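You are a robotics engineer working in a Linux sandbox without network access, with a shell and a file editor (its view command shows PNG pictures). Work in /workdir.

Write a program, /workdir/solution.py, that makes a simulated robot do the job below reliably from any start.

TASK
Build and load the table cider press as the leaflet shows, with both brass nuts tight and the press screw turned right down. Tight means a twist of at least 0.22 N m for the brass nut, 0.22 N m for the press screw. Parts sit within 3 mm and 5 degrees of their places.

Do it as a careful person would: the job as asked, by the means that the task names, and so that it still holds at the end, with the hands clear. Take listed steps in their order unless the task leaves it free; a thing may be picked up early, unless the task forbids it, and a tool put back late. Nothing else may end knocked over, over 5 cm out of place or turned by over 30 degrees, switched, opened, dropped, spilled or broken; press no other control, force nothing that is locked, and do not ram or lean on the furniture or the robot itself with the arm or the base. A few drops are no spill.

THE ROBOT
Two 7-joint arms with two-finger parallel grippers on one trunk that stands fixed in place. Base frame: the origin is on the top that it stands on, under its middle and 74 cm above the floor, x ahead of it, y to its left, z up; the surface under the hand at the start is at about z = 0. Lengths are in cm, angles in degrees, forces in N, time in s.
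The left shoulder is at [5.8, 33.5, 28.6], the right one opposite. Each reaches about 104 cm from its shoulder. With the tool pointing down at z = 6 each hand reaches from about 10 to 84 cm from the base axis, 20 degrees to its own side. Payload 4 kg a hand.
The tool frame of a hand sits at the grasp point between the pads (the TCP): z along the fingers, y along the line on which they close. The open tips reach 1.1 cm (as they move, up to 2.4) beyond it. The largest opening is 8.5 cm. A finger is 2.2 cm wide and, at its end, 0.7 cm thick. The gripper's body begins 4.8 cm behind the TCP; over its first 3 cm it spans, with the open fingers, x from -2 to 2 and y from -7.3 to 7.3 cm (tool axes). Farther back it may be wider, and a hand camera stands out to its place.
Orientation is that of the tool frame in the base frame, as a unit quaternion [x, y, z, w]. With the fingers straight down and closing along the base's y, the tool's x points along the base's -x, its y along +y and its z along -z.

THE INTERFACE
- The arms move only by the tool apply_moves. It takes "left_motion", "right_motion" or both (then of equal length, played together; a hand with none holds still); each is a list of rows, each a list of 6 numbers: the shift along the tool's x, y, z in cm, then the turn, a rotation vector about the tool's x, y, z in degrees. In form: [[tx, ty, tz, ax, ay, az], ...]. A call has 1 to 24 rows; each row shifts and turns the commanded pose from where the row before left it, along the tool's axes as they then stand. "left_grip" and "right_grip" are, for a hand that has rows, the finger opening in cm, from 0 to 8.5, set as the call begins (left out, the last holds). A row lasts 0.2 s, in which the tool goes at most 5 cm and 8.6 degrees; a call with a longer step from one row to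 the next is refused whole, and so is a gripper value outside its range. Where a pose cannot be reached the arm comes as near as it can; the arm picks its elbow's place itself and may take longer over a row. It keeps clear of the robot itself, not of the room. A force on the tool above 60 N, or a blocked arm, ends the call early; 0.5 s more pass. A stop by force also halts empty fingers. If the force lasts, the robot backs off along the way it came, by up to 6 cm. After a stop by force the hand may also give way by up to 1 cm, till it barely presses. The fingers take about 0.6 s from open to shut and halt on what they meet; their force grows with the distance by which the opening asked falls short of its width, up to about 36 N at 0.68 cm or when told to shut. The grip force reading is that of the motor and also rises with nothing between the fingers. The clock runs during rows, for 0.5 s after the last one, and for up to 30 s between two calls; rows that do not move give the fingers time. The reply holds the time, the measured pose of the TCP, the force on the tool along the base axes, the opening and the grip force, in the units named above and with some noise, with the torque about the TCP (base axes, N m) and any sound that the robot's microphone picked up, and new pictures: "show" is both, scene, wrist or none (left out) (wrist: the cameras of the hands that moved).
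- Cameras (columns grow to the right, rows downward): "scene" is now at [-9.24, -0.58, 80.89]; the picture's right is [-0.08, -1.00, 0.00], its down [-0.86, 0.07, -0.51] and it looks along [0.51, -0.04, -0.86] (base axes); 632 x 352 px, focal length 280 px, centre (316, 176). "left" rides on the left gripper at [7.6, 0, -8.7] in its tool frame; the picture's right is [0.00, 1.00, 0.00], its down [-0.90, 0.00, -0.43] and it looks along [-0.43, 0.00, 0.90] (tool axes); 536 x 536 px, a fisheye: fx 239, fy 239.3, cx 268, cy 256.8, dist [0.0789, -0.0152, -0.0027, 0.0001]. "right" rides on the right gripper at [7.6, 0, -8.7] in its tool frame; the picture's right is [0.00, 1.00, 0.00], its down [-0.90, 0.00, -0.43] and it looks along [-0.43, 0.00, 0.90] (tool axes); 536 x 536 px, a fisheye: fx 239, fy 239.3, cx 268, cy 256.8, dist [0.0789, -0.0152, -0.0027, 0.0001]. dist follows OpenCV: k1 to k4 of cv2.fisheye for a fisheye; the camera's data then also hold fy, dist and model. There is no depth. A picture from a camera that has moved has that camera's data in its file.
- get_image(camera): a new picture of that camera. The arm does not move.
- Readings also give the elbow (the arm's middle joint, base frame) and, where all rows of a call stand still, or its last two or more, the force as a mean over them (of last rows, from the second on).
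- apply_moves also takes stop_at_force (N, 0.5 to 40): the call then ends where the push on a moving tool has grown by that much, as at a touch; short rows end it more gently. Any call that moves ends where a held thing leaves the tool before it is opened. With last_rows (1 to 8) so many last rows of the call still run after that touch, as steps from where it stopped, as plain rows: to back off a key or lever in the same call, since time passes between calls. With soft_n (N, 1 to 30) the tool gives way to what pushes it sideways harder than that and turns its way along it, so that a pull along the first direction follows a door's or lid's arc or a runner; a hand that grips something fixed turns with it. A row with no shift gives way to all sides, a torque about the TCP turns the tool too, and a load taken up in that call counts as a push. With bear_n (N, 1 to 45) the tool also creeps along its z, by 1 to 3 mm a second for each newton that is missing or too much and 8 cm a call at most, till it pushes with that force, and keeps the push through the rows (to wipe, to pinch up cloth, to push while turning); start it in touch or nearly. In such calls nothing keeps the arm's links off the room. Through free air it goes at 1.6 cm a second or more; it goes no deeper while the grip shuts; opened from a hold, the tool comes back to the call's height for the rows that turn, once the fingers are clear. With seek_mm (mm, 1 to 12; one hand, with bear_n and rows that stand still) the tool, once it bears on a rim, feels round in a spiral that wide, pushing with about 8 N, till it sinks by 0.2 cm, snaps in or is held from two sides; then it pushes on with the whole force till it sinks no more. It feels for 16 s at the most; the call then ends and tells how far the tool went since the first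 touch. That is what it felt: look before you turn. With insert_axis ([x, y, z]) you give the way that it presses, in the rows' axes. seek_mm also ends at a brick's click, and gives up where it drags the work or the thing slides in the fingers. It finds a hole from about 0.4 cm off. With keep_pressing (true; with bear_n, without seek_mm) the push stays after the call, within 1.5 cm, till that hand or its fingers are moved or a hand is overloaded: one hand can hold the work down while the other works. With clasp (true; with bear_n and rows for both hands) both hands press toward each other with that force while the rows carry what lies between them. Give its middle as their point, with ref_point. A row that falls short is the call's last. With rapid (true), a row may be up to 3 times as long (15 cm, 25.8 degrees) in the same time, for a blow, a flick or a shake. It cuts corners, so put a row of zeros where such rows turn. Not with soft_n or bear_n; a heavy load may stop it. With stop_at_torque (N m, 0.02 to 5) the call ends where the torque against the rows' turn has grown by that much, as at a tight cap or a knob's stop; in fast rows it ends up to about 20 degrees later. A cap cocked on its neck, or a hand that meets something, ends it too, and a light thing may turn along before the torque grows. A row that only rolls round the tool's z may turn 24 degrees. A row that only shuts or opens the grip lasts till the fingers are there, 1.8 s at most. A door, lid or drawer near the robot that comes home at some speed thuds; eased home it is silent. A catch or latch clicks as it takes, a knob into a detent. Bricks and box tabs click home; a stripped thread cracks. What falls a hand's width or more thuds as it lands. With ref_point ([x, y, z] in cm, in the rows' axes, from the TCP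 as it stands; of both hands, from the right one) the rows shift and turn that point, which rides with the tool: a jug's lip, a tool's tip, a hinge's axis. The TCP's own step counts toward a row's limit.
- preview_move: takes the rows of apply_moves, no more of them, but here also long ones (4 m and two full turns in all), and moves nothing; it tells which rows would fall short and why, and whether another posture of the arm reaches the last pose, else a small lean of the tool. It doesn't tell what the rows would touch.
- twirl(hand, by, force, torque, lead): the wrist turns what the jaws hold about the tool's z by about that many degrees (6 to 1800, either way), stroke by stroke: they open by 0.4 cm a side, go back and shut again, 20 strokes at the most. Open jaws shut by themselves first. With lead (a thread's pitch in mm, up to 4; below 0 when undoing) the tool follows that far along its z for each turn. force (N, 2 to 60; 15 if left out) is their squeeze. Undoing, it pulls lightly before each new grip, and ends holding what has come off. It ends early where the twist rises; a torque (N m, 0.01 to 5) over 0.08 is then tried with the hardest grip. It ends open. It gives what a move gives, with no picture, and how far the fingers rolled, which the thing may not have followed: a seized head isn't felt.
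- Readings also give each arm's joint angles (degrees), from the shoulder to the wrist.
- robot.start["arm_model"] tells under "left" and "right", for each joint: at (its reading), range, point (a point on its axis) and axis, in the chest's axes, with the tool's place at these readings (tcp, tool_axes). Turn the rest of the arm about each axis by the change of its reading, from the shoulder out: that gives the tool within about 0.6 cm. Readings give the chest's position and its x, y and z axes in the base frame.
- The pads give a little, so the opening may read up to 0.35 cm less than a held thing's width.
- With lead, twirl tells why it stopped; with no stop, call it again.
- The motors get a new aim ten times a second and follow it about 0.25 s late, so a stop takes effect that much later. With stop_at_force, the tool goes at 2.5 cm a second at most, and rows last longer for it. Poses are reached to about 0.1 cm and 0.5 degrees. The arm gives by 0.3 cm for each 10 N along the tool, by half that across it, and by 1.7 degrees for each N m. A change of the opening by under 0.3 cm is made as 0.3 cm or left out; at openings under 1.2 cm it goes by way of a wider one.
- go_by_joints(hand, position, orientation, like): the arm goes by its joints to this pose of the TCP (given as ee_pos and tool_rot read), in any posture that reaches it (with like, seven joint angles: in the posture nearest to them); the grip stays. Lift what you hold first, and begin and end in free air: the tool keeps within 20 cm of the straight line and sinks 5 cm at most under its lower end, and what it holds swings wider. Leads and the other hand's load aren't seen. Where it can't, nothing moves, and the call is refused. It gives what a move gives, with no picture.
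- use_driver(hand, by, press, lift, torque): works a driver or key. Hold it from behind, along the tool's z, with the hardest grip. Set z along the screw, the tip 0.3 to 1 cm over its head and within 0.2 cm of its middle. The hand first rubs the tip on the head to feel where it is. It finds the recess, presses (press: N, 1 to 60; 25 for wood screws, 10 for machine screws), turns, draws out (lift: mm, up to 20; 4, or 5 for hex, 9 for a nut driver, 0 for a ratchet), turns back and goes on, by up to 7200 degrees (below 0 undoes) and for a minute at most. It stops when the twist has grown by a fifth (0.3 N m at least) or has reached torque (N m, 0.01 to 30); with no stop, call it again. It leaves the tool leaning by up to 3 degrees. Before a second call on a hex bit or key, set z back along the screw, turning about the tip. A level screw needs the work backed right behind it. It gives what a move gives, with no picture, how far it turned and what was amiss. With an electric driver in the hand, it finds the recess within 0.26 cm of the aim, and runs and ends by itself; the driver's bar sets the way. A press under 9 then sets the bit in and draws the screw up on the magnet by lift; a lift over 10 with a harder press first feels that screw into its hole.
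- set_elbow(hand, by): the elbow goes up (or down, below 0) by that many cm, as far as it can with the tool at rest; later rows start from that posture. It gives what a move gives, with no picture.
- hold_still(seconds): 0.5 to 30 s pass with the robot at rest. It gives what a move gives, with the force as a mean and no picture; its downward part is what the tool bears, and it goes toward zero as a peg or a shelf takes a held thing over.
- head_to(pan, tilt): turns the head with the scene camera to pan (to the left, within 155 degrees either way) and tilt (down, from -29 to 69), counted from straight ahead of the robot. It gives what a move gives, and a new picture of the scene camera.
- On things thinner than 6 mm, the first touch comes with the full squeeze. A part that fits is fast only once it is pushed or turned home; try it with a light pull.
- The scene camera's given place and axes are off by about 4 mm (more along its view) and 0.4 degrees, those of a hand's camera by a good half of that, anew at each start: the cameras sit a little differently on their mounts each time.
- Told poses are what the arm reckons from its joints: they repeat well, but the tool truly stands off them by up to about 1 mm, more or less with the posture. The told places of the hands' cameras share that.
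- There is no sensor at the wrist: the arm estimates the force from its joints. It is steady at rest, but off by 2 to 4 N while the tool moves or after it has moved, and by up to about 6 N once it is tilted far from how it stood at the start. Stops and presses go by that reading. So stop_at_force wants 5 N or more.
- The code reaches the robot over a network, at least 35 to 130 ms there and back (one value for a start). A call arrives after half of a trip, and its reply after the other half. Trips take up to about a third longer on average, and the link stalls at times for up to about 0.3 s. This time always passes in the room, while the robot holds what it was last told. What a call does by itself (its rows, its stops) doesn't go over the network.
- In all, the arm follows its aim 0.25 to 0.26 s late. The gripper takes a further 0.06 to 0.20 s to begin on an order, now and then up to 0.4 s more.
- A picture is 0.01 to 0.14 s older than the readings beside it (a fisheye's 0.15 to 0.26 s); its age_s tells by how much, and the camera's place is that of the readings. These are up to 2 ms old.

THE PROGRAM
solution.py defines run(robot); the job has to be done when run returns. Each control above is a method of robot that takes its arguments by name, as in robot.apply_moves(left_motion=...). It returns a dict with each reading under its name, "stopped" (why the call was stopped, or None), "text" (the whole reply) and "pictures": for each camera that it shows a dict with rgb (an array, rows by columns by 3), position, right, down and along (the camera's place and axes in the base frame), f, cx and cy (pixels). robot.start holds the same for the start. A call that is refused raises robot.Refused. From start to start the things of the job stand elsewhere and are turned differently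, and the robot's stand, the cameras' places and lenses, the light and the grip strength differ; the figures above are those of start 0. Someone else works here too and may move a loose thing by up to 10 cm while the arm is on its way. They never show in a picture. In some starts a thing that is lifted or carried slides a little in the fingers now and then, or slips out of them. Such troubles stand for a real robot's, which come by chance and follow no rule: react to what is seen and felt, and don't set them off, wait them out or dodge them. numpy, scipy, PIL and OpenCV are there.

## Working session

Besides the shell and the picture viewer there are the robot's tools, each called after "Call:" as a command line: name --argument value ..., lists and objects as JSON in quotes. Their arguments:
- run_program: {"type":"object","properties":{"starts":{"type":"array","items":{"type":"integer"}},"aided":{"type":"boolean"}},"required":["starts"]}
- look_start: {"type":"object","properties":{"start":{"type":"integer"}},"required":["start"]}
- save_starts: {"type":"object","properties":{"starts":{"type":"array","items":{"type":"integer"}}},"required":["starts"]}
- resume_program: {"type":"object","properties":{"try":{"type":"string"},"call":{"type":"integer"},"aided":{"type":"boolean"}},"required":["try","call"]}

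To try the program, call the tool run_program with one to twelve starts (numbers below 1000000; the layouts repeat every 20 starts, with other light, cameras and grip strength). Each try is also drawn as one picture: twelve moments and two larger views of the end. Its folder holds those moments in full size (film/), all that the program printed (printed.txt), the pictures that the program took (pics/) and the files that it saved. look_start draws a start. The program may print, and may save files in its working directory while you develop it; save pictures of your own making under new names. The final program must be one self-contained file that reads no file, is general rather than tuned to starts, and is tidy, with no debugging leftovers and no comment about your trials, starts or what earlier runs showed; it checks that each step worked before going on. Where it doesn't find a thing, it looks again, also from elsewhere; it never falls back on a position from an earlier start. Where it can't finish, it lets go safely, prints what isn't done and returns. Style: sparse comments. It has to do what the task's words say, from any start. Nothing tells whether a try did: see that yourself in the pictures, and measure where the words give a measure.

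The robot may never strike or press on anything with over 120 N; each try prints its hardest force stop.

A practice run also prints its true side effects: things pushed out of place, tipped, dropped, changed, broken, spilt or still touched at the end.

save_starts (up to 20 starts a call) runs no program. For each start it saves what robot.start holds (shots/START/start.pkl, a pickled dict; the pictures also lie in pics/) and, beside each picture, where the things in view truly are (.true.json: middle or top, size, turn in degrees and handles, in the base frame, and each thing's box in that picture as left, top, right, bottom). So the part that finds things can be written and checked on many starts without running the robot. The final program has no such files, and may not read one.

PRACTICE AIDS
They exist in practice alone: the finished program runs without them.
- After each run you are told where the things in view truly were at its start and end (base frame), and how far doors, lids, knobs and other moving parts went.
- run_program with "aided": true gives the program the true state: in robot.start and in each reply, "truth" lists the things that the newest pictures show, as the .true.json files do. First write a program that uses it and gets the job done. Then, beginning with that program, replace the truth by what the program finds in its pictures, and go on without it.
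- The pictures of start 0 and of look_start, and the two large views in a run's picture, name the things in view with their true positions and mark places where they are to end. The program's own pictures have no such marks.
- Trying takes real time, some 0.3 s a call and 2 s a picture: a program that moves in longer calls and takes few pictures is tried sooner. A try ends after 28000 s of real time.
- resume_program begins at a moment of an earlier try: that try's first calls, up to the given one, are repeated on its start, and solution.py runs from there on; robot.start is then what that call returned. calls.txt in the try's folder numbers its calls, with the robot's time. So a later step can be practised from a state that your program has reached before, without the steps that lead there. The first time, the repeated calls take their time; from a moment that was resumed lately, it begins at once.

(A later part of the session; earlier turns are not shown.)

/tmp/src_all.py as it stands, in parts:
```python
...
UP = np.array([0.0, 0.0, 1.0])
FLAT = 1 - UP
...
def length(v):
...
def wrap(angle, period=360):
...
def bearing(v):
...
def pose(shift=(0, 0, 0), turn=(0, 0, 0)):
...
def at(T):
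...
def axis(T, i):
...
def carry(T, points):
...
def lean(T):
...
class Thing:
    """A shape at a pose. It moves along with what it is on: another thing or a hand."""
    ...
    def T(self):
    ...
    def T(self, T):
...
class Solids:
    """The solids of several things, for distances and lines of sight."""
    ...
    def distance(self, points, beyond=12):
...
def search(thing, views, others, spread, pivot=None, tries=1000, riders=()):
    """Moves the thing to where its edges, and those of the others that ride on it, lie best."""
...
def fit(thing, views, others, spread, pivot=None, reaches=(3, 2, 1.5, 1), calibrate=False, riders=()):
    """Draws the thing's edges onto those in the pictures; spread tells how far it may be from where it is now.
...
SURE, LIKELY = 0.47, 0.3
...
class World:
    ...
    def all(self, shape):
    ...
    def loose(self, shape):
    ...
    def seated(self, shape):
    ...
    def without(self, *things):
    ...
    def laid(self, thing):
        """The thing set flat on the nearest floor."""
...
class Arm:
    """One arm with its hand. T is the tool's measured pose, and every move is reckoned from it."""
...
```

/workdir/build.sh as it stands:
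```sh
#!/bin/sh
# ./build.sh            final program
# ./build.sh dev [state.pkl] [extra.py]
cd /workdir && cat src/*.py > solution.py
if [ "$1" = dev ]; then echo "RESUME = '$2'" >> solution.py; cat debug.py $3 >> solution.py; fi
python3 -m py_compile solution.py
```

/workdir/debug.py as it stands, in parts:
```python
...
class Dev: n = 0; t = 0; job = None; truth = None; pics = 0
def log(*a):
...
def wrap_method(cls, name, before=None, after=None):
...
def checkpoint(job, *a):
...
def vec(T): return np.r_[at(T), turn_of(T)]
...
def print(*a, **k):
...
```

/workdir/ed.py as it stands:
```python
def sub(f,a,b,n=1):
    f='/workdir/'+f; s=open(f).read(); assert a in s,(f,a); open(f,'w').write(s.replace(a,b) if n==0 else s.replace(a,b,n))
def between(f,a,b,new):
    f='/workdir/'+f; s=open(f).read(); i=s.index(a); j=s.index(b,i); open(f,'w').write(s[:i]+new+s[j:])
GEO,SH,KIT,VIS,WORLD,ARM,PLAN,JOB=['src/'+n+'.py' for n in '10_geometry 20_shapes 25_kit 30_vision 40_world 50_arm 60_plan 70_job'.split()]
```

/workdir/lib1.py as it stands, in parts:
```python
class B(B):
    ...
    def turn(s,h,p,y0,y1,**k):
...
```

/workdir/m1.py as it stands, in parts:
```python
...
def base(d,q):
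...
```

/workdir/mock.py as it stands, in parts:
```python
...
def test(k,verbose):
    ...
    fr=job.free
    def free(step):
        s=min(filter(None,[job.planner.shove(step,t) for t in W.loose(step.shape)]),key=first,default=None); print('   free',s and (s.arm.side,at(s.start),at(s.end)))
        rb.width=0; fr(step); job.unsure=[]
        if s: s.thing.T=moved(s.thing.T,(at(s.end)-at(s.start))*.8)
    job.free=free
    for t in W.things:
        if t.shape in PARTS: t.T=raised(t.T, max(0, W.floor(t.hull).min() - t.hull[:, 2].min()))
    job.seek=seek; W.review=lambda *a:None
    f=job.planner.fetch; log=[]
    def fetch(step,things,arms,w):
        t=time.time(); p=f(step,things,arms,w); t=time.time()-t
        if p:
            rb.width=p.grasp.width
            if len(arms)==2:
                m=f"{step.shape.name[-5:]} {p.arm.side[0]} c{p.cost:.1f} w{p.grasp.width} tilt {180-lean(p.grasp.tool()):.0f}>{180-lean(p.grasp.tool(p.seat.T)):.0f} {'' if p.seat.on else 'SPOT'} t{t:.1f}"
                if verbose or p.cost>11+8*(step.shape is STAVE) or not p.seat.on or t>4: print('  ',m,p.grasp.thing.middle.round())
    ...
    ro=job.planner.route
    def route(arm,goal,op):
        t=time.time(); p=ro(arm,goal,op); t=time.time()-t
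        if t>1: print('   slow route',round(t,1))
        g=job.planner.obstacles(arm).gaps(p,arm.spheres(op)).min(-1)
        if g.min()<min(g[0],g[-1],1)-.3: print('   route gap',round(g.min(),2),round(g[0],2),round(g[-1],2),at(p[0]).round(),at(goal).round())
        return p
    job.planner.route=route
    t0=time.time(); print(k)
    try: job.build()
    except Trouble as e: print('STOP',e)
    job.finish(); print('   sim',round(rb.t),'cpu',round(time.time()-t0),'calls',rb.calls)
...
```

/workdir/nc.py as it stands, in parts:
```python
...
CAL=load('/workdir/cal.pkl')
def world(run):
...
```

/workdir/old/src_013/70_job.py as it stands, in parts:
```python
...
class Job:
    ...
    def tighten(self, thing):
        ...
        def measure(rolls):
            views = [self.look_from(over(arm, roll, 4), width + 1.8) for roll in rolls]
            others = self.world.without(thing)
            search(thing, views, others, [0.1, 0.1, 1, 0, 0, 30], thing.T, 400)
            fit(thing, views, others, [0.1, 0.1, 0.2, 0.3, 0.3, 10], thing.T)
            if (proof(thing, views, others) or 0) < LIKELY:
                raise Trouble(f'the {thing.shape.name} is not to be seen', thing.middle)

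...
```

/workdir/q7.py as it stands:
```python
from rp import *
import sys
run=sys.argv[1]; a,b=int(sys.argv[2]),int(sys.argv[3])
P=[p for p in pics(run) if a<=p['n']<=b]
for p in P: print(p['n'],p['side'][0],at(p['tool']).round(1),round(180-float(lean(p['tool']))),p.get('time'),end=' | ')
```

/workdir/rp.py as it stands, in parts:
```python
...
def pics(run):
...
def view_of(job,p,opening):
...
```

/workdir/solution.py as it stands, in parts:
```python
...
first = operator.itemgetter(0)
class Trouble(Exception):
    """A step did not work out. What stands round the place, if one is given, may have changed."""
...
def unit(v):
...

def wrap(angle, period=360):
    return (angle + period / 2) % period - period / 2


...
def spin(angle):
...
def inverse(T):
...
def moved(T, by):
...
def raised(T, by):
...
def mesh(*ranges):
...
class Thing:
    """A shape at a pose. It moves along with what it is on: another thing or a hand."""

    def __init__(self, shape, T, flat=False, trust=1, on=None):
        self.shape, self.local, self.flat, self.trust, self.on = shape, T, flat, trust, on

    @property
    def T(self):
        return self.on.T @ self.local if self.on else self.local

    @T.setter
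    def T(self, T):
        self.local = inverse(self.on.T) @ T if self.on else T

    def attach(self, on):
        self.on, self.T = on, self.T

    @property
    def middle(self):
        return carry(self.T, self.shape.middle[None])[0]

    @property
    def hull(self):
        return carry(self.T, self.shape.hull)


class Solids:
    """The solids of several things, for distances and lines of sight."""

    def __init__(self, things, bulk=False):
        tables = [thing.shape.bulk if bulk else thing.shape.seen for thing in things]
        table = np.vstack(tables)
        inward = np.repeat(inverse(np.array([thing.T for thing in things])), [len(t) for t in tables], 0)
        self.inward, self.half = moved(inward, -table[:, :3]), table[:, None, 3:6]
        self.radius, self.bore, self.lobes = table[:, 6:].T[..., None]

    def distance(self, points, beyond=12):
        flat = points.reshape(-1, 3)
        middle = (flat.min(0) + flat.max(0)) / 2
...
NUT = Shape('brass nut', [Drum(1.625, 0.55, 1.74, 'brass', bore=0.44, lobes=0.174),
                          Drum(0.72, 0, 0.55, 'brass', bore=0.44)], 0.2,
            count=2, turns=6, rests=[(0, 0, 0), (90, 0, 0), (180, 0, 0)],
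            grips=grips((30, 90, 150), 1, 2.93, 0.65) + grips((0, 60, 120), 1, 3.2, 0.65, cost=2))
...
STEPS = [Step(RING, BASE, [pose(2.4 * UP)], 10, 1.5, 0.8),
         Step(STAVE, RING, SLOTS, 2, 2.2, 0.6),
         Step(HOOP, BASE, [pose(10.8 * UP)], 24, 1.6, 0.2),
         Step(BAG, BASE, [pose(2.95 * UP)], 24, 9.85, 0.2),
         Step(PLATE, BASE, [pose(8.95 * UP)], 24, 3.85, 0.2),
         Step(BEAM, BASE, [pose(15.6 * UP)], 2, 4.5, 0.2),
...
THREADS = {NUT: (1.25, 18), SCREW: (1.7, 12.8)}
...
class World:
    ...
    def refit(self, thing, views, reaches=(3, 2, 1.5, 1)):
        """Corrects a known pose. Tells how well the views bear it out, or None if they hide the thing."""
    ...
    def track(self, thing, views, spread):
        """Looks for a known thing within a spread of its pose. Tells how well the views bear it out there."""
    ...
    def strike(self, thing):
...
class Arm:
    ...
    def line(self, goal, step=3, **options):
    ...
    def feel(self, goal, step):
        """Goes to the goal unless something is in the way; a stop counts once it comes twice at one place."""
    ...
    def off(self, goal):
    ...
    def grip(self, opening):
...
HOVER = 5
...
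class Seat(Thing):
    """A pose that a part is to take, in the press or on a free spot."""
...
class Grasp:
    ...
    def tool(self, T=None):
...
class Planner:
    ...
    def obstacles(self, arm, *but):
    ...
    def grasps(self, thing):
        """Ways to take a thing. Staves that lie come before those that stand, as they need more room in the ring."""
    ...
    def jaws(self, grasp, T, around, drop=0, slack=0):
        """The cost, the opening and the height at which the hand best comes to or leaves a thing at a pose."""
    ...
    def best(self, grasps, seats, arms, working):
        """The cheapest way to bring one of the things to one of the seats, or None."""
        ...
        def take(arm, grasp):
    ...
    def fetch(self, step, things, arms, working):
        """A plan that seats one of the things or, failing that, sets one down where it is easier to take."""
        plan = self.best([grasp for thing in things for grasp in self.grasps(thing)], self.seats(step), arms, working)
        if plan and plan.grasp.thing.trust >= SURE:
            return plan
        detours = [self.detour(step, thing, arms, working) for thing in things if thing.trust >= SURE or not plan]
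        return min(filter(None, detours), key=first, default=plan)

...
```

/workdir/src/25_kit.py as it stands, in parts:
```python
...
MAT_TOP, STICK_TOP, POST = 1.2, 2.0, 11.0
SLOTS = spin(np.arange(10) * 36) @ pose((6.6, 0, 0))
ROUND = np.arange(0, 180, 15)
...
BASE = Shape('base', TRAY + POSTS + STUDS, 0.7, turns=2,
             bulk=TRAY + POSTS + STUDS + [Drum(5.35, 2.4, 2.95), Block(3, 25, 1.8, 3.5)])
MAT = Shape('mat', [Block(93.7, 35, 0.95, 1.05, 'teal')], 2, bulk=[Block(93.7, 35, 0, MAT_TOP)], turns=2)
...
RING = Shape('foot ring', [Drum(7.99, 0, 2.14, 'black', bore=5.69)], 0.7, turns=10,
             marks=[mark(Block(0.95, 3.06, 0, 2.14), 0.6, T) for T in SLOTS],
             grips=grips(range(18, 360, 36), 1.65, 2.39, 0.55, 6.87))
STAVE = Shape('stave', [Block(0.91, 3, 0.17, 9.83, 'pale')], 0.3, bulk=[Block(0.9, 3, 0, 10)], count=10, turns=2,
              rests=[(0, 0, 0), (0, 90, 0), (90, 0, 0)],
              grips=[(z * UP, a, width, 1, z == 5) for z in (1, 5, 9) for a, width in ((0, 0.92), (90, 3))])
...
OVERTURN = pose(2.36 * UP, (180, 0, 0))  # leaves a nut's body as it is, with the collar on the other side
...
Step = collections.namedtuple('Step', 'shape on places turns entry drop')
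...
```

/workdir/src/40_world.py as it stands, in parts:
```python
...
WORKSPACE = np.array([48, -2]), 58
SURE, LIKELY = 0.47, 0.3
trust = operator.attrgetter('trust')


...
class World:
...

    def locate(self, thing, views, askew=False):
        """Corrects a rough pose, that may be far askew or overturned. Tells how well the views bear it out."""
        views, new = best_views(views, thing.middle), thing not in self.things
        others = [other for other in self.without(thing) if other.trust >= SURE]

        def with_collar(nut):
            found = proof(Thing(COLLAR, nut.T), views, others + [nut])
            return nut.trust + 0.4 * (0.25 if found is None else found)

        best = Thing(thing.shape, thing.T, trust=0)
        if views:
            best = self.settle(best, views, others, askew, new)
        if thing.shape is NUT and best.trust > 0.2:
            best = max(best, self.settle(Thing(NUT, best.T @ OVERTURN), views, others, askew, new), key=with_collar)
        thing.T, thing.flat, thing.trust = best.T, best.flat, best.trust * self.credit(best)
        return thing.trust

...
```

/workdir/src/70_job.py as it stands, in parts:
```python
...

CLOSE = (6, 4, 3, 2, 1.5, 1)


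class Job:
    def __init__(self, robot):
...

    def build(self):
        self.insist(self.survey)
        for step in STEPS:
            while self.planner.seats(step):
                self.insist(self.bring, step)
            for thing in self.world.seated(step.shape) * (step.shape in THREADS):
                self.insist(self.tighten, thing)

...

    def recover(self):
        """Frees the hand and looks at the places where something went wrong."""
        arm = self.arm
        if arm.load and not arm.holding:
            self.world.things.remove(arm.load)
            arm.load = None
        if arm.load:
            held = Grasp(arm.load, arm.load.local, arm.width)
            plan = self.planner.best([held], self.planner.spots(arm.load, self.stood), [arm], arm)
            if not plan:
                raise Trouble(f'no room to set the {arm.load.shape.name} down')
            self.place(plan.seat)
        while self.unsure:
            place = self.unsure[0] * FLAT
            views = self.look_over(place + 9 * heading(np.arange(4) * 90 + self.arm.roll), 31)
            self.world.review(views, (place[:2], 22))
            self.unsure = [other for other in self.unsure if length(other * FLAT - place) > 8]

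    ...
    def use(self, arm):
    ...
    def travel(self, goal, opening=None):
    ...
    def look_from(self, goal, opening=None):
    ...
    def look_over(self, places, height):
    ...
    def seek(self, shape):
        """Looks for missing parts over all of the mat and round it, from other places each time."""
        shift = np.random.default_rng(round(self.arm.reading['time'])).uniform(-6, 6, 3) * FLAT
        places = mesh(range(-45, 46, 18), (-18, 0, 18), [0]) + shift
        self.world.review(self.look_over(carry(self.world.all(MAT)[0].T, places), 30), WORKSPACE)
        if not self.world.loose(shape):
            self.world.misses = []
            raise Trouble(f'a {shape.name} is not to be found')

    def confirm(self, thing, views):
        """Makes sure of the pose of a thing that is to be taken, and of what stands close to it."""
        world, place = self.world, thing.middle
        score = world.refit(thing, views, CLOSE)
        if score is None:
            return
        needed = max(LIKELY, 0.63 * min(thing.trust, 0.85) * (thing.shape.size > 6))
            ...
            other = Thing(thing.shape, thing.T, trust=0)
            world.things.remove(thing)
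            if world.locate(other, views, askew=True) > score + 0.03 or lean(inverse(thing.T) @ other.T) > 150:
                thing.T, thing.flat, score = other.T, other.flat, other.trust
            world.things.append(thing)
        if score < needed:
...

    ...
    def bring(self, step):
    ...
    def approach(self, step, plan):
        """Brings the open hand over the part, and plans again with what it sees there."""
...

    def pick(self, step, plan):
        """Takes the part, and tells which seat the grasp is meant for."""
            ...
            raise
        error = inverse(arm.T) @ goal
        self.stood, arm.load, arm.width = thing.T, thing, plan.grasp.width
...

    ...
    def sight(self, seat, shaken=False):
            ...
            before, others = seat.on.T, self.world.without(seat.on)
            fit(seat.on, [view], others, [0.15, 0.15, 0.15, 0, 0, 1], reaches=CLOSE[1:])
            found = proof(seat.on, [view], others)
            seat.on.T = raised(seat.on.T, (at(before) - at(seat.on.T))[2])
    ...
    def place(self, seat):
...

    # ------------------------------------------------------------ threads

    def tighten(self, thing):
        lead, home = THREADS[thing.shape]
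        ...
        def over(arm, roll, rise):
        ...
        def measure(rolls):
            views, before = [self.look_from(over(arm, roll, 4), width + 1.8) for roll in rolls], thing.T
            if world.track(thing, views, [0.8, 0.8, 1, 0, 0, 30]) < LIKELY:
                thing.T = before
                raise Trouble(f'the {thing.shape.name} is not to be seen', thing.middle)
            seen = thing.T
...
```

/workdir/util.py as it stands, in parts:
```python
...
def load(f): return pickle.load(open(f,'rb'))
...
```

```bash
cd /workdir && export OMP_NUM_THREADS=1 && python3 - <<'E'
from ed import *
sub(WORLD,'''            return nut.trust + 0.4 * (0.25 if found is None else found)
''','''            buried = Solids(others, bulk=True).distance(carry(nut.T, np.array([[0.65, 0, 0.3]])))[0] < 0
            return nut.trust + 0.4 * (0.25 if found is None else found) - buried
''')
sub(WORLD,'''    def locate(self''','''    def follow_ring(self, views):
        """The foot ring is free to slide and turn. Its staves show where it is when they hide the ring itself."""
        (ring,), staves = self.all(RING), self.seated(STAVE)
        search(ring, views, self.without(ring), [0.2, 0.2, 0, 0, 0, 3], tries=200, riders=staves)
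        fit(ring, views, self.without(ring), [0.15, 0.15, 0.15, 0, 0, 2], reaches=CLOSE[1:], riders=staves)

    def locate(self''')
sub(JOB,"\nCLOSE = (6, 4, 3, 2, 1.5, 1)\n\n","")
sub(WORLD,"SURE, LIKELY = 0.47, 0.3\n","SURE, LIKELY = 0.47, 0.3\nCLOSE = (6, 4, 3, 2, 1.5, 1)\n")
sub(JOB,'''            fit(seat.on, [view], others, [0.15, 0.15, 0.15, 0, 0, 1], reaches=CLOSE[1:])
''','''            if seat.on.shape is RING:
                self.world.follow_ring([view])
            fit(seat.on, [view], others, [0.15, 0.15, 0.15, 0, 0, 1], reaches=CLOSE[1:])
''')
E
head -8 src/70_job.py; python3 n6.py | tail -24 | head -8
cat > n7.py <<'E'
from nc import *
for run in CAL:
    job=world(run); W=job.world; B=W.all(BASE)[0]; P=[p for p in pics(run) if p['n']>40]
    r=lambda p:length((at(p['tool'])-at(B.T))*FLAT)
    C=[i for i,p in enumerate(P) if 5<r(p)<8.5 and 16.5<at(p['tool'])[2]<19.3 and at(P[i-1]['tool'])[2]<19.3 and r(P[i-1])<9 and i<100]
    L=[P[i] for i in C]
    print(run,[(p['n'],round(at(p['tool'])[2],1)) for p in L[-4:]])
E
python3 n7.py | head -30; python3 q7.py 021_start103 230 340
```

```text
# ---------------------------------------------------------------- the job

class Job:
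    def __init__(self, robot):
        self.robot, self.arms = robot, [Arm(robot, side) for side in ('right', 'left')]
        self.world = World([arm.shoulder for arm in self.arms])
021_start106 0 0 [-10.82   0.23  20.51] lean 173 trust 0.35
021_start106 0 1.25 [-10.74  -0.05  19.7 ] lean 179 trust 0.51
021_start106 20 0 [-10.76   0.02  18.42] lean 2 trust 0.33
021_start106 20 1.25 [-10.73  -0.06  19.69] lean 179 trust 0.51
021_start106 40 0 [-10.65  -0.4   18.62] lean 8 trust 0.20
021_start106 40 1.25 [-10.74  -0.06  19.7 ] lean 179 trust 0.51
021_start101 0 0 [-10.97  -0.17  20.23] lean 177 trust 0.60
021_start101 0 1.25 [-10.89  -0.04  19.86] lean 178 trust 0.65
020_start71 [(230, np.float64(18.9)), (251, np.float64(18.9)), (273, np.float64(18.9)), (294, np.float64(18.9))]
020_start72 [(239, np.float64(18.9)), (260, np.float64(18.9)), (282, np.float64(18.9)), (305, np.float64(18.8))]
020_start73 [(248, np.float64(18.8)), (271, np.float64(19.0)), (291, np.float64(19.0)), (316, np.float64(18.7))]
020_start74 [(227, np.float64(19.1)), (248, np.float64(19.0)), (268, np.float64(18.9)), (426, np.float64(19.0))]
020_start75 [(255, np.float64(18.8)), (276, np.float64(17.0)), (285, np.float64(19.0)), (306, np.float64(19.0))]
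020_start78 [(246, np.float64(18.8)), (268, np.float64(19.0)), (294, np.float64(19.0)), (377, np.float64(18.9))]
020_start79 [(204, np.float64(18.9)), (227, np.float64(19.0)), (248, np.float64(18.9)), (270, np.float64(19.0))]
020_start80 [(253, np.float64(18.9)), (274, np.float64(16.8)), (281, np.float64(18.6)), (302, np.float64(18.8))]
020_start84 [(323, np.float64(18.8)), (346, np.float64(17.0)), (358, np.float64(18.3)), (380, np.float64(19.0))]
020_start86 [(229, np.float64(18.9)), (252, np.float64(18.8)), (275, np.float64(18.8)), (296, np.float64(18.6))]
020_start87 [(235, np.float64(18.9)), (256, np.float64(18.8)), (279, np.float64(18.4)), (365, np.float64(18.9))]
020_start89 [(236, np.float64(19.0)), (262, np.float64(19.1)), (283, np.float64(18.8)), (358, np.float64(18.9))]
021_start100 [(263, np.float64(17.0)), (269, np.float64(18.8)), (294, np.float64(18.9)), (316, np.float64(18.8))]
021_start101 [(241, np.float64(18.9)), (262, np.float64(18.9)), (283, np.float64(19.2)), (304, np.float64(18.9))]
021_start102 [(404, np.float64(17.1)), (415, np.float64(17.0)), (463, np.float64(17.2)), (475, np.float64(18.9))]
021_start103 [(261, np.float64(18.9)), (281, np.float64(19.0)), (324, np.float64(17.1)), (330, np.float64(18.8))]
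021_start104 [(297, np.float64(18.8)), (342, np.float64(16.9)), (351, np.float64(18.6)), (373, np.float64(19.1))]
021_start105 [(267, np.float64(18.9)), (294, np.float64(17.1)), (302, np.float64(18.8)), (345, np.float64(19.1))]
021_start106 [(264, np.float64(18.7)), (285, np.float64(16.8)), (291, np.float64(18.6)), (315, np.float64(19.3))]
021_start107 [(252, np.float64(18.8)), (273, np.float64(18.8)), (297, np.float64(18.6)), (364, np.float64(18.9))]
021_start108 [(234, np.float64(19.0)), (260, np.float64(18.8)), (282, np.float64(18.9)), (303, np.float64(18.9))]
021_start109 [(246, np.float64(18.9)), (268, np.float64(19.1)), (289, np.float64(18.7)), (382, np.float64(18.9))]
021_start110 [(306, np.float64(16.8)), (318, np.float64(17.0)), (324, np.float64(18.4)), (347, np.float64(19.3))]
021_start111 [(270, np.float64(19.1)), (293, np.float64(18.7)), (316, np.float64(18.8)), (319, np.float64(18.9))]
230 r [36.2 -7.5 17.2] 12 None | 237 r [36.2 -7.6 18.9] 12 None | 241 l [14.8 14.3 20.8] 0 None | 243 l [10.2  8.9 16.7] 0 None | 251 l [48.7 -4.9 25.6] 0 None | 254 l [48.6 -5.1 17.3] 0 None | 261 l [48.6 -5.1 18.9] 0 None | 263 l [25.5 40.4 20.7] 0 None | 265 l [29.3 34.7 16.8] 0 None | 272 l [49.3 -9.1 25.9] 0 None | 275 l [49.2 -9.1 17.3] 1 None | 281 l [49.3 -9.2 19. ] 0 None | 285 r [13.8 18.  20.6] 12 None | 287 r [12.1 21.4 16.6] 12 None | 294 r [ 56.4 -32.5  15.3] 12 None | 297 r [ 56.6 -32.3  12.6] 12 None | 304 r [ 56.6 -32.2  16.5] 12 None | 306 r [ 50.8 -28.5  20.6] 0 None | 308 r [ 56.8 -32.   16.7] 0 None | 314 r [ 44.  -14.7  25.6] 0 None | 318 r [ 44.2 -14.7  17.3] 0 None | 324 r [ 44.1 -14.7  17.1] 0 None | 330 r [ 44.1 -14.7  18.8] 0 None | 332 r [ 69.7 -23.8  16.3] 0 None | 334 r [ 73.2 -29.8   9.3] 0 None | 
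```

```bash
cd /workdir && export OMP_NUM_THREADS=1 && sub() { :; }; python3 - <<'E'
from ed import *
sub(JOB,"the job\n\nclass","the job\n\nclass")
E
cat > n7.py <<'E'
from nc import *
for run in CAL:
    job=world(run); W=job.world; B=W.all(BASE)[0]; P=[p for p in pics(run) if p['n']>40]
    r=lambda p:length((at(p['tool'])-at(B.T))*FLAT)
    L=[p for i,p in enumerate(P) if 5<r(p)<8.5 and 18.2<at(p['tool'])[2]<19.4 and at(P[i-1]['tool'])[2]<18 and r(P[i-1])<9]
    p=L[-1]; v=view_of(job,p,2.7)
    ring=Thing(RING,pose(2.4*UP),True,on=B); W.things.append(ring); W.things+=[Thing(STAVE,T,on=ring) for T in SLOTS]
    for _ in range(2): W.follow_ring([v]); ring.local[2,3]=2.4
    e=(at(ring.local@SLOTS)-at(SLOTS))*FLAT
    print(run,p['n'],at(ring.local)[:2]*10,round(wrap(bearing(axis(ring.local,0)),36),1),'worst',round(length(e).max()*10,1))
E
python3 n7.py
```

```text
020_start71 294 [0.11 0.22] 1.0 worst 1.4
020_start72 305 [-0.26 -1.05] 0.5 worst 1.6
020_start73 316 [-0.03  0.12] 0.2 worst 0.3
020_start74 426 [1.19 0.12] 0.1 worst 1.3
020_start75 306 [-0.67 -0.67] 1.4 worst 2.5
020_start78 377 [ 0.97 -0.08] -0.4 worst 1.5
020_start79 270 [-0.34  1.1 ] 0.0 worst 1.2
020_start80 302 [ 0.33 -0.01] -0.4 worst 0.8
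020_start84 380 [-2.22 -1.31] 0.9 worst 3.6
020_start86 296 [ 0.97 -0.39] -0.3 worst 1.4
020_start87 365 [-1.93  0.46] -0.7 worst 2.8
020_start89 358 [ 0.95 -0.46] -0.1 worst 1.2
021_start100 316 [ 0.54 -0.68] -0.5 worst 1.5
021_start101 304 [ 0.5  -0.92] 0.5 worst 1.7
021_start102 475 [ 1.64 -1.72] 0.7 worst 3.2
021_start103 330 [-1.67 -0.42] 0.4 worst 2.2
021_start104 373 [ 1.35 -1.51] 1.6 worst 3.8
021_start105 345 [1.23 0.87] -0.2 worst 1.7
021_start106 315 [-0.09  0.33] 0.5 worst 0.9
021_start107 364 [-0.17 -0.99] 1.3 worst 2.5
021_start108 303 [ 0.18 -0.25] -0.2 worst 0.6
021_start109 382 [ 0.73 -0.34] 1.1 worst 2.0
021_start110 347 [-0.11  2.26] 0.5 worst 2.9
021_start111 316 [ 0.38 -0.38] -0.6 worst 1.2
```

```bash
cd /workdir && export OMP_NUM_THREADS=1 && python3 - <<'E'
from ed import *
sub(JOB,"the job\n\nclass Job:","the job\n\nPATIENCE = 1600  # seconds after which a step is not tried again\n\n\nclass Job:")
between(JOB,"    def build(self):","    def recover(self):",'''    @property
    def time(self):
        return max(arm.reading['time'] for arm in self.arms)

    def build(self):
        self.insist(self.survey)
        for step in STEPS:
            self.insist(self.carry_out, step)

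    def carry_out(self, step):
        while self.planner.seats(step):
            self.bring(step)
        if step.shape is STAVE:
            self.true_up()
        for thing in self.world.seated(step.shape):
            if step.shape in THREADS and thing not in self.tight:
                self.tighten(thing)

    def insist(self, action, *what):
        began = self.time
        for tries_left in reversed(range(25)):
            try:
                self.recover()
                return action(*what)
            except self.faults as trouble:
                if not tries_left or self.time > began + PATIENCE:
                    raise
                print('Trying again:', trouble)
                if getattr(trouble, 'place', None) is not None:
                    self.unsure.append(trouble.place)

''')
sub(JOB,"round(self.arm.reading['time'])","round(self.time)")
between(JOB,"    def pick(self, step, plan):","        error = inverse(arm.T) @ goal",'''    def seize(self, grasp):
        """Comes down on a part and shuts the jaws. Tells whether they have it; if not, they are open again."""
        arm, goal, opening = self.arm, grasp.tool(), self.arm.opening
        if arm.feel(raised(goal, 1.2), 0.5):
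            arm.feel(goal, 0.3)
        if arm.off(goal) > 0.35:
            raise Trouble(f'the fingers do not get down to the {grasp.thing.shape.name}', grasp.thing.middle)
        arm.grip(0)
        missed = abs(arm.opening - grasp.width) > 0.45
        if missed:
            arm.grip(opening)
        return not missed

    def pick(self, step, plan):
        """Takes the part, and tells which seat the grasp is meant for."""
        arm, thing = plan.arm, plan.grasp.thing
        try:
            plan = self.approach(step, plan)
            if not self.seize(plan.grasp):
                self.world.strike(thing)
                raise Trouble(f'the jaws miss the {thing.shape.name}', thing.middle)
        except Trouble:
            self.planner.failed.append(plan.grasp.tool())
            thing.trust *= 0.75
            raise
''')
sub(JOB,"error = inverse(arm.T) @ goal","error = inverse(arm.T) @ plan.grasp.tool()")
sub(JOB,'''        world.things.remove(thing)
        thing.attach(None)
        if world.locate''','''        if thing.shape is NUT:
            self.gauge(thing, views)
        world.things.remove(thing)
        thing.attach(None)
        if world.locate''')
sub(JOB,'''    # ------------------------------------------------------------ threads

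''','''    def true_up(self):
        """Draws the foot ring back into line by its staves, as long as one of its slots is well out of place."""
        world, planner, (base,), (ring,) = self.world, self.planner, self.world.all(BASE), self.world.all(RING)
        for strokes_left in reversed(range(7)):
            views = self.look_over(carry(base.T, mesh([0], (-5, 5), [0])), 32)
            world.refit(base, views)
            world.follow_ring(views, 3)
            ring.T = raised(ring.T, (at(base.T @ STEPS[0].places[0]) - at(ring.T))[2])
            errors = {stave: (nearest(at(base.T @ SLOTS), stave.middle) - nearest(at(ring.T @ SLOTS), stave.middle))
                      * FLAT for stave in world.seated(STAVE)}
            staves = sorted(errors, key=lambda stave: -length(errors[stave]))
            if length(errors[staves[0]]) < (0.18 if strokes_left > 2 else 0.26):
                return
            plans = (planner.best(list(planner.grasps(stave)), [Seat(STAVE, stave.T)], self.arms, self.arm)
                     for stave in staves)
            plan = next(filter(None, plans), None)
            if plan and strokes_left:
                self.drag(plan, errors[plan.grasp.thing])
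        raise Trouble('the foot ring is out of line')

    def drag(self, plan, by):
        """Moves the foot ring by a stave that stands in it."""
        arm, stave = plan.arm, plan.grasp.thing
        opening = self.planner.jaws(plan.grasp, stave.T, self.planner.obstacles(arm, stave))[1]
        self.use(arm)
        self.travel(raised(plan.grasp.tool(), HOVER), opening)
        if self.seize(plan.grasp):
            arm.feel(moved(plan.grasp.tool(), by + SLOT_PLAY * unit(by)), 0.15)
            arm.grip(opening)
            stave.on.T = moved(stave.on.T, by / 2)
        arm.line(raised(arm.T, HOVER), 2)

    # ------------------------------------------------------------ threads

    def gauge(self, thing, views):
        """Finds how high a threaded part stands, and tells whether the views show it.
        Only a nut that is upside down gets lower than its thread allows."""
        before, (base,) = thing.T, self.world.all(BASE)
        if self.world.track(thing, views, [0.8, 0.8, 1.3, 0, 0, 30]) < LIKELY:
            thing.T = before
            return False
        if thing.shape is NUT and (at(thing.T) - at(base.T))[2] < THREADS[NUT][1] - 0.3:
            thing.attach(None)
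            thing.T = thing.T @ OVERTURN
            raise Trouble('a brass nut is upside down')
        return True

''')
sub(JOB,'''            views, before = [self.look_from(over(arm, roll, 4), width + 1.8) for roll in rolls], thing.T
            if world.track(thing, views, [0.8, 0.8, 1, 0, 0, 30]) < LIKELY:
                thing.T = before
                raise''','''            views = [self.look_from(over(arm, roll, 4), width + 1.8) for roll in rolls]
            if not self.gauge(thing, views):
                raise''')
sub(WORLD,"def follow_ring(self, views):","def follow_ring(self, views, wide=1):")
sub(WORLD,"[0.2, 0.2, 0, 0, 0, 3], tries=200, riders=staves)","wide * np.array([0.2, 0.2, 0, 0, 0, 3]), None, 200 * wide ** 2, staves)")
sub(GEO,"def wrap(angle","def nearest(places, place):\n    return places[length(places - place).argmin()]\n\n\ndef wrap(angle")
sub(KIT,"SLOTS = spin(np.arange(10) * 36) @ pose((6.6, 0, 0))","SLOTS, SLOT_PLAY = spin(np.arange(10) * 36) @ pose((6.6, 0, 0)), 0.07")
sub(PLAN,'''        """A plan that seats one of the things or, failing that, sets one down where it is easier to take."""
        plan = self.best([grasp for thing in things for grasp in self.grasps(thing)], self.seats(step), arms, working)
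''','''        """A plan that seats one of the things or, failing that, sets one down where it is easier to take.
        One that blocks a seat comes first."""
        seats = self.seats(step)
        things = [thing for thing in things if any(length(seat.middle - thing.middle) < 2 for seat in seats)] or things
        plan = self.best([grasp for thing in things for grasp in self.grasps(thing)], seats, arms, working)
''')
E
./build.sh; awk 'length>120' solution.py; grep -n "def follow_ring" -A6 solution.py; sed -n 1,12p src/70_job.py
```

```text
830:    def follow_ring(self, views, wide=1):
831-        """The foot ring is free to slide and turn. Its staves show where it is when they hide the ring itself."""
832-        (ring,), staves = self.all(RING), self.seated(STAVE)
833-        search(ring, views, self.without(ring), wide * np.array([0.2, 0.2, 0, 0, 0, 3]), None, 200 * wide ** 2, staves)
834-        fit(ring, views, self.without(ring), [0.15, 0.15, 0.15, 0, 0, 2], reaches=CLOSE[1:], riders=staves)
835-
836-    def locate(self, thing, views, askew=False):


# ---------------------------------------------------------------- the job

PATIENCE = 1600  # seconds after which a step is not tried again


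class Job:
    def __init__(self, robot):
        self.robot, self.arms = robot, [Arm(robot, side) for side in ('right', 'left')]
        self.world = World([arm.shoulder for arm in self.arms])
        self.planner = Planner(self.world, self.arms)
```

```bash
cd /workdir && export OMP_NUM_THREADS=1 && python3 - <<'E'
from ed import *
sub(JOB,'''        raise Trouble('the foot ring is out of line')
''','''        print('Not done: foot ring, out of line')
''')
s=open('mock.py').read()
s=s.replace("    t0=time.time(); print(k)\n","""    def true_up():
        S=W.seated(STAVE); P=[job.planner.best(list(job.planner.grasps(s)),[Seat(STAVE,s.T)],job.arms,job.arm) for s in S]
        print('   draggable',[p and f'{p.arm.side[0]}{p.cost-8:.1f}/{180-lean(p.grasp.tool()):.0f}' for p in P])
        job.look_over(carry(W.all(BASE)[0].T, mesh([0], (-5, 5), [0])), 32)
        p=next(filter(None,P[::-1])); rb.width=p.grasp.width; job.drag(p,np.array([.2,0,0]))
    job.true_up=true_up
    if os.environ.get('NUT'):
        co=job.carry_out
        def carry_out(step):
            if step.shape is NUT and not hasattr(job,'x'):
                job.x=1; N=W.loose(NUT); N[0].T=W.laid(Thing(NUT,N[0].T@OVERTURN)).T
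                if len(N)>1: N[1].T=raised(W.all(BASE)[0].T@step.places[k%2]@OVERTURN,-1.3)
            co(step)
        job.carry_out=carry_out
    t0=time.time(); print(k)
""")
open('mock.py','w').write(s)
E
ls /tmp/w*.pkl | wc -l; time NUT=1 python3 mock.py 20 21 22 23 24 25 q
```

```text
16
20Traceback (most recent call last):
  File "/workdir/mock.py", line 79, in <module>
    if k!='q': test(int(k),len(sys.argv)==2)
               ~~~~^^^^^^^^^^^^^^^^^^^^^^^^^
  File "/workdir/mock.py", line 74, in test
    try: job.build()
         ~~~~~~~~~^^
  File "/tmp/src_all.py", line 1449, in build
    self.insist(self.carry_out, step)
    ~~~~~~~~~~~^^^^^^^^^^^^^^^^^^^^^^
  File "/tmp/src_all.py", line 1465, in insist
    return action(*what)
  File "/workdir/mock.py", line 71, in carry_out
    co(step)
    ~~^^^^^^
  File "/tmp/src_all.py", line 1453, in carry_out
    self.bring(step)
    ~~~~~~~~~~^^^^^^
  File "/tmp/src_all.py", line 1626, in bring
    self.place(seat)
    ~~~~~~~~~~^^^^^^
  File "/tmp/src_all.py", line 1760, in place
    opening, drop = self.sight(seat, attempt > 0)
                    ~~~~~~~~~~^^^^^^^^^^^^^^^^^^^
  File "/tmp/src_all.py", line 1736, in sight
    self.world.follow_ring([view])
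    ~~~~~~~~~~~~~~~~~~~~~~^^^^^^^^
  File "/tmp/src_all.py", line 833, in follow_ring
    search(ring, views, self.without(ring), wide * np.array([0.2, 0.2, 0, 0, 0, 3]), None, 200 * wide ** 2, staves)
    ~~~~~~^^^^^^^^^^^^^^^^^^^^^^^^^^^^^^^^^^^^^^^^^^^^^^^^^^^^^^^^^^^^^^^^^^^^^^^^^^^^^^^^^^^^^^^^^^^^^^^^^^^^^^^^^
  File "/tmp/src_all.py", line 578, in search
    shown = [(view, part.shape, back @ part.T, view.open_edges(part, solids)[3])
                                               ^^^^^^^^^^^^^^^
AttributeError: 'NoneType' object has no attribute 'open_edges'

real	0m2.504s
user	0m2.367s
sys	0m0.132s
```

```bash
cd /workdir && export OMP_NUM_THREADS=1 && sed -i 's/job.seek=seek; W.review=lambda \*a:None/job.seek=seek; W.review=lambda *a:None; W.follow_ring=lambda *a:None/' mock.py && time NUT=1 python3 mock.py 20 21 22 23 24 25 q
```

```text
20
   draggable ['l0.3/0', 'l0.1/0', 'l0.0/0', 'l0.1/0', 'l0.5/0', None, 'l0.3/0', 'l0.3/0', None, 'l0.2/0']
   s nut r c20.3 w3.2 tilt 36>54 SPOT t1.3 [ 51. -16.  20.]
   s nut l c22.1 w3.2 tilt 36>54 SPOT t0.4 [31. 14.  2.]
   sim 788 cpu 23 calls 446
21
   draggable ['l0.1/0', None, 'l0.2/0', 'l0.0/0', 'l0.4/0', 'l0.5/0', 'l0.8/0', 'l0.2/0', 'l0.3/0', None]
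   s nut l c20.9 w3.2 tilt 45>45 SPOT t4.6 [42.  7. 20.]
   s nut r c20.9 w3.2 tilt 45>45 SPOT t0.5 [38. 29.  2.]
   sim 789 cpu 23 calls 443
22
   draggable ['l0.4/0', None, 'l0.3/0', 'l0.1/0', 'l0.5/0', 'l0.5/0', 'l0.3/0', 'l0.2/0', 'l0.9/0', None]
   s nut r c20.3 w3.2 tilt 36>54 SPOT t1.3 [ 51. -16.  20.]
   s nut r c21.3 w3.2 tilt 45>45 SPOT t1.1 [35. 25.  2.]
   sim 786 cpu 22 calls 442
23
   stave r c12.6 w3 tilt 12>12 SPOT t0.5 [12. 22.  6.]
   draggable ['r0.2/0', 'r0.9/0', 'r0.3/0', 'r0.8/0', None, 'r0.4/0', 'r0.2/0', None, 'r0.1/0', 'r0.1/0']
   s nut r c20.5 w3.2 tilt 36>54 SPOT t1.6 [35. -0. 20.]
   s nut l c22.0 w3.2 tilt 36>54 SPOT t0.4 [31. 14.  2.]
   sim 810 cpu 21 calls 462
24
   draggable [None, 'r0.3/0', 'r0.2/0', 'r0.1/0', 'r0.9/0', None, 'r0.2/0', 'r0.8/0', 'r0.4/0', 'r0.1/0']
   s nut r c20.2 w3.2 tilt 36>54 SPOT t1.3 [ 50. -16.  20.]
   s nut r c20.6 w3.2 tilt 36>54 SPOT t0.8 [28. 27.  2.]
   sim 784 cpu 24 calls 445
25
   REACH right [ 50.4  -33.1   27.31] 10.083995434530053 175.8435607295433 from [ 49.94 -33.53  27.81] 163.0 13
   stave l c8.7 w0.92 tilt 36>54 SPOT t0.3 [ 8. -1.  2.]
   slow route 8.5
   draggable ['r0.9/0', 'r0.2/0', 'r0.2/0', 'r0.4/0', 'r0.1/0', 'r0.3/0', 'r0.1/0', None, None, 'r0.8/0']
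   s nut r c20.5 w3.2 tilt 36>54 SPOT t1.5 [35. -0. 20.]
   s nut l c21.5 w3.2 tilt 45>45 SPOT t0.5 [33. 22.  2.]
   sim 813 cpu 31 calls 465
real	2m25.567s
user	2m23.505s
sys	0m1.994s
```

```bash
cd /workdir && cat q2.py; ls runs/021_start102/pics | head -5; python3 - <<'E'
import json,glob
for s in 102,104,84,110,107,75,106,86,101,103,78,89:
    f=glob.glob(f'/workdir/runs/02*_start{s}/pics/000_left.json')[0]; print(s,json.load(open(f))['position'])
f=sorted(glob.glob('/workdir/runs/020_start84/pics/*.true.json'))[-1]; print(open(f).read()[:1500])
E
```

```text
from rp import *
import sys,re
first_=True
for d in sorted(sum([glob.glob(f'runs/{a}_*') for a in sys.argv[1:]],[])):
    run=d[5:]
    if not os.path.exists(d+'/final.pkl'): continue
    F=load(d+'/final.pkl'); k=int(run.split('start')[1])%20
    if first_ and 0: 
        for t in F: print(t)
        first_=False
    C=np.array([42.76,-8.14,0])+{1:7.07,10:7.07,19:7.07,18:3.54}.get(k,0)*FLAT; B0=level(C,135); o={}
    for t in F: o.setdefault(t['name'].split()[-1],[]).append(carry(inverse(B0),np.array([t['centre']]))[0])
    S=np.array(o['stave']); i=length((S[:,None]-at(SLOTS))*FLAT).argmin(1); e=(S-at(SLOTS)[i])[:,:2]*10
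    J=np.zeros((len(S),2,3)); J[:,0,0]=J[:,1,1]=1; J[:,:,2]=np.radians(1)*10*np.cross(UP,at(SLOTS)[i])[:,:2]
    x=np.linalg.lstsq(J.reshape(-1,3),e.ravel(),rcond=None)[0]; r=e-J@x
    rad=(r*unit(at(SLOTS)[i])[:,:2]).sum(1); tan=(r*unit(np.cross(UP,at(SLOTS)[i]))[:,:2]).sum(1)
    pins=[(p-[11*np.sign(p[0]),0,0])[:2]*10 for n in('washer','nut') for p in o.get(n,[])]+[p[:2]*10 for p in o['beam']]
    b=np.mean(pins,0)
    print(run,'base',b.round(1),'staves',(x[:2]-b).round(1),'yaw',x[2].round(2),'rad',rad.mean().round(1),rad.std().round(1),'tan',tan.std().round(1),'worst',length(e-b).max().round(1),*[f'{n} {(o[n][0][:2]*10-b).round(1)}' for n in('ring','hoop','bag','plate') if n in o], [t.get('turn') for t in F if 'beam' in t['name'] or 'ring' in t['name']])
000_left.json
000_left.png
000_right.json
000_right.png
000_scene.json
102 [29.72, 26.89, 44.9]
104 [34.68, 18.21, 43.55]
84 [33.17, 21.15, 37.48]
110 [41.38, 39.24, 34.93]
107 [35.4, 16.33, 37.65]
75 [48.64, 35.76, 37.29]
106 [39.74, 26.8, 36.63]
86 [31.1, 24.63, 39.33]
101 [37.87, 29.85, 40.16]
103 [33.98, 19.63, 36.63]
78 [39.37, 33.44, 39.84]
89 [33.97, 19.72, 43.49]Traceback (most recent call last):
  File "<stdin>", line 4, in <module>
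IndexError: list index out of range
```

```bash
cd /workdir && python3 - <<'E'
from util import load
for t in load('runs/020_start84/final.pkl')[:40]: print(t)
E
cat > x22.py <<'E'


class Skip(Exception): pass
def truth_list():
    tr = Dev.truth or []
    if isinstance(tr, dict): tr = tr.get('things') or [t for v in tr.values() for t in (v['things'] if isinstance(v, dict) else v)]
    return tr
def ring_report(job):
    W = job.world; B = W.all(BASE)[0].T; ring = W.all(RING)[0]
    log('RING est', at(ring.local)[:2] * 10, wrap(bearing(axis(ring.local, 0)), 36), 'base', vec(B))
    S = np.array([t['centre'] for t in truth_list() if 'stave' in t['name']])
    if len(S):
        S = carry(inverse(B), S); i = length((S[:, None] - at(SLOTS)) * FLAT).argmin(1); e = (S - at(SLOTS)[i])[:, :2] * 10
        J = np.zeros((len(S), 2, 3)); J[:, 0, 0] = J[:, 1, 1] = 1; J[:, :, 2] = np.radians(1) * 10 * np.cross(UP, at(SLOTS)[i])[:, :2]
        log('   true staves vs est base', np.linalg.lstsq(J.reshape(-1, 3), e.ravel(), rcond=None)[0], 'each', length(e).round(1))
    log('   true', [(t['name'], t['centre'], t.get('turn'), t.get('tilt')) for t in truth_list() if 'ring' in t['name'] or 'base' in t['name']])
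wrap_method(Job, 'drag', lambda j, p, by: (ring_report(j), log('DRAG', p.arm.side, p.grasp.thing.middle, by)))
wrap_method(Job, 'true_up', None, lambda j, r, b: (ring_report(j), log('TRUED'), checkpoint(j)))
def experiment(job):
    key = np.array(job.robot.start['pictures']['left']['position']); W = job.world
    rings = np.array([[29.72, 26.89, 44.9], [34.68, 18.21, 43.55], [33.17, 21.15, 37.48], [41.38, 39.24, 34.93], [35.4, 16.33, 37.65], [48.64, 35.76, 37.29]])
    k = length(rings - key).argmin()
    job.insist(job.survey)
    if length(rings[k] - key) < .1:
        for step in STEPS[:2]: job.insist(job.carry_out, step)
        if job.time > 900: return
        for n in range(1 + k % 2):
            plan = next(filter(None, (job.planner.best(list(job.planner.grasps(s)), [Seat(STAVE, s.T)], job.arms, job.arm) for s in W.seated(STAVE)[4 + n * 3:])))
            out = unit((plan.grasp.thing.middle - at(W.all(BASE)[0].T)) * FLAT)
            job.drag(plan, 0.6 * np.cross(UP, out) * (-1) ** (k // 2))
        job.insist(job.true_up)
        job.insist(job.carry_out, STEPS[2]); job.look_over(at(W.all(BASE)[0].T)[None] * FLAT, 34); ring_report(job)
        return
    for step in STEPS[5:7]: job.insist(job.carry_out, step)
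    base, nut = W.all(BASE)[0], STEPS[7]
    call = Arm.call
    def no_twirl(self, control, **k):
        if control == 'twirl': raise Skip()
        return call(self, control, **k)
    Arm.call = no_twirl; tighten = job.tighten
    def t2(thing):
        try: tighten(thing)
        except Skip: job.tight.append(thing)
    job.tighten = t2
    if len([t for t in W.loose(NUT) if t.trust > .6 and lean(t.T) < 20]) == 2:
        log('FLIP ON STUD')
        job.insist(job.bring, Step(NUT, BASE, [raised(nut.places[0] @ OVERTURN, -1.3)], 24, 2.1, 0.5))
        a = W.seated(NUT)[0]; other = W.loose(NUT)[0]
        W.things.remove(a); log('FLIP ON MAT')
        job.insist(job.bring, Step(NUT, BASE, [inverse(base.T) @ W.laid(Thing(NUT, other.T @ OVERTURN)).T], 24, 0, 0.2))
        b = W.seated(NUT)[0]; b.attach(None); b.T = W.laid(Thing(NUT, b.T @ OVERTURN)).T
        a.local = nut.places[0]; W.things.append(a)
    log('NUTS')
    job.insist(job.carry_out, nut); checkpoint(job); log('END')
E
./build.sh dev "" x22.py
```

```text
{'name': 'slotted foot ring', 'centre': [42.9, -8.2, 4.7], 'size': [15.3, 16.1, 2.2], 'yaw': 172.0, 'tilt': 0, 'foot_top_z': [3.6, 5.8]}
{'name': 'press stave', 'centre': [37.1, -11.2, 8.6], 'size': [0.9, 3.0, 10.0], 'yaw': -152.0, 'tilt': 0, 'foot_top_z': [3.6, 13.6]}
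{'name': 'press stave', 'centre': [48.7, -5.1, 8.6], 'size': [0.9, 3.0, 10.0], 'yaw': -152.0, 'tilt': 0, 'foot_top_z': [3.6, 13.6]}
{'name': 'press stave', 'centre': [40.0, -14.1, 8.6], 'size': [0.9, 3.0, 10.0], 'yaw': -116.0, 'tilt': 0, 'foot_top_z': [3.6, 13.6]}
{'name': 'press stave', 'centre': [38.1, -3.6, 8.6], 'size': [0.9, 3.0, 10.0], 'yaw': -44.0, 'tilt': 0, 'foot_top_z': [3.6, 13.6]}
{'name': 'press stave', 'centre': [41.8, -1.7, 8.6], 'size': [0.9, 3.0, 10.0], 'yaw': -80.0, 'tilt': 0, 'foot_top_z': [3.6, 13.6]}
{'name': 'press stave', 'centre': [45.8, -2.2, 8.6], 'size': [0.9, 3.0, 10.0], 'yaw': 64.0, 'tilt': 180, 'foot_top_z': [3.6, 13.6]}
{'name': 'press stave', 'centre': [36.3, -7.2, 8.6], 'size': [0.9, 3.0, 10.0], 'yaw': 172.0, 'tilt': 0, 'foot_top_z': [3.6, 13.6]}
{'name': 'press stave', 'centre': [47.6, -12.7, 8.6], 'size': [0.9, 3.0, 10.0], 'yaw': -44.0, 'tilt': 0, 'foot_top_z': [3.6, 13.6]}
{'name': 'press stave', 'centre': [49.4, -9.1, 8.6], 'size': [0.9, 3.0, 10.0], 'yaw': 172.0, 'tilt': 0, 'foot_top_z': [3.6, 13.6]}
{'name': 'top hoop', 'centre': [42.7, -8.2, 13.0], 'size': [15.8, 15.8, 2.0], 'yaw': 165.0, 'tilt': 0, 'foot_top_z': [12.0, 14.0]}
{'name': 'pressing plate', 'centre': [42.9, -8.2, 12.1], 'size': [11.8, 11.8, 3.9], 'yaw': 72.0, 'tilt': 0, 'foot_top_z': [10.1, 14.0]}
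{'name': 'cross beam', 'centre': [42.8, -8.1, 17.8], 'size': [25.4, 3.4, 2.0], 'yaw': 135.0, 'tilt': 0, 'foot_top_z': [16.8, 18.8]}
{'name': 'washer', 'centre': [50.7, -15.9, 19.0], 'size': [2.6, 2.6, 0.4], 'yaw': 81.0, 'tilt': 0, 'foot_top_z': [18.8, 19.2]}
{'name': 'washer', 'centre': [35.1, -0.4, 19.0], 'size': [2.6, 2.6, 0.4], 'yaw': 113.0, 'tilt': 0, 'foot_top_z': [18.8, 19.2]}
{'name': 'brass nut', 'centre': [35.0, -0.4, 20.1], 'size': [3.4, 2.9, 1.8], 'yaw': 125.0, 'tilt': 0, 'foot_top_z': [19.2, 21.0]}
{'name': 'press stave', 'centre': [44.0, -14.7, 8.6], 'size': [0.9, 3.0, 10.0], 'yaw': 100.0, 'tilt': 0, 'foot_top_z': [3.6, 13.6]}
```

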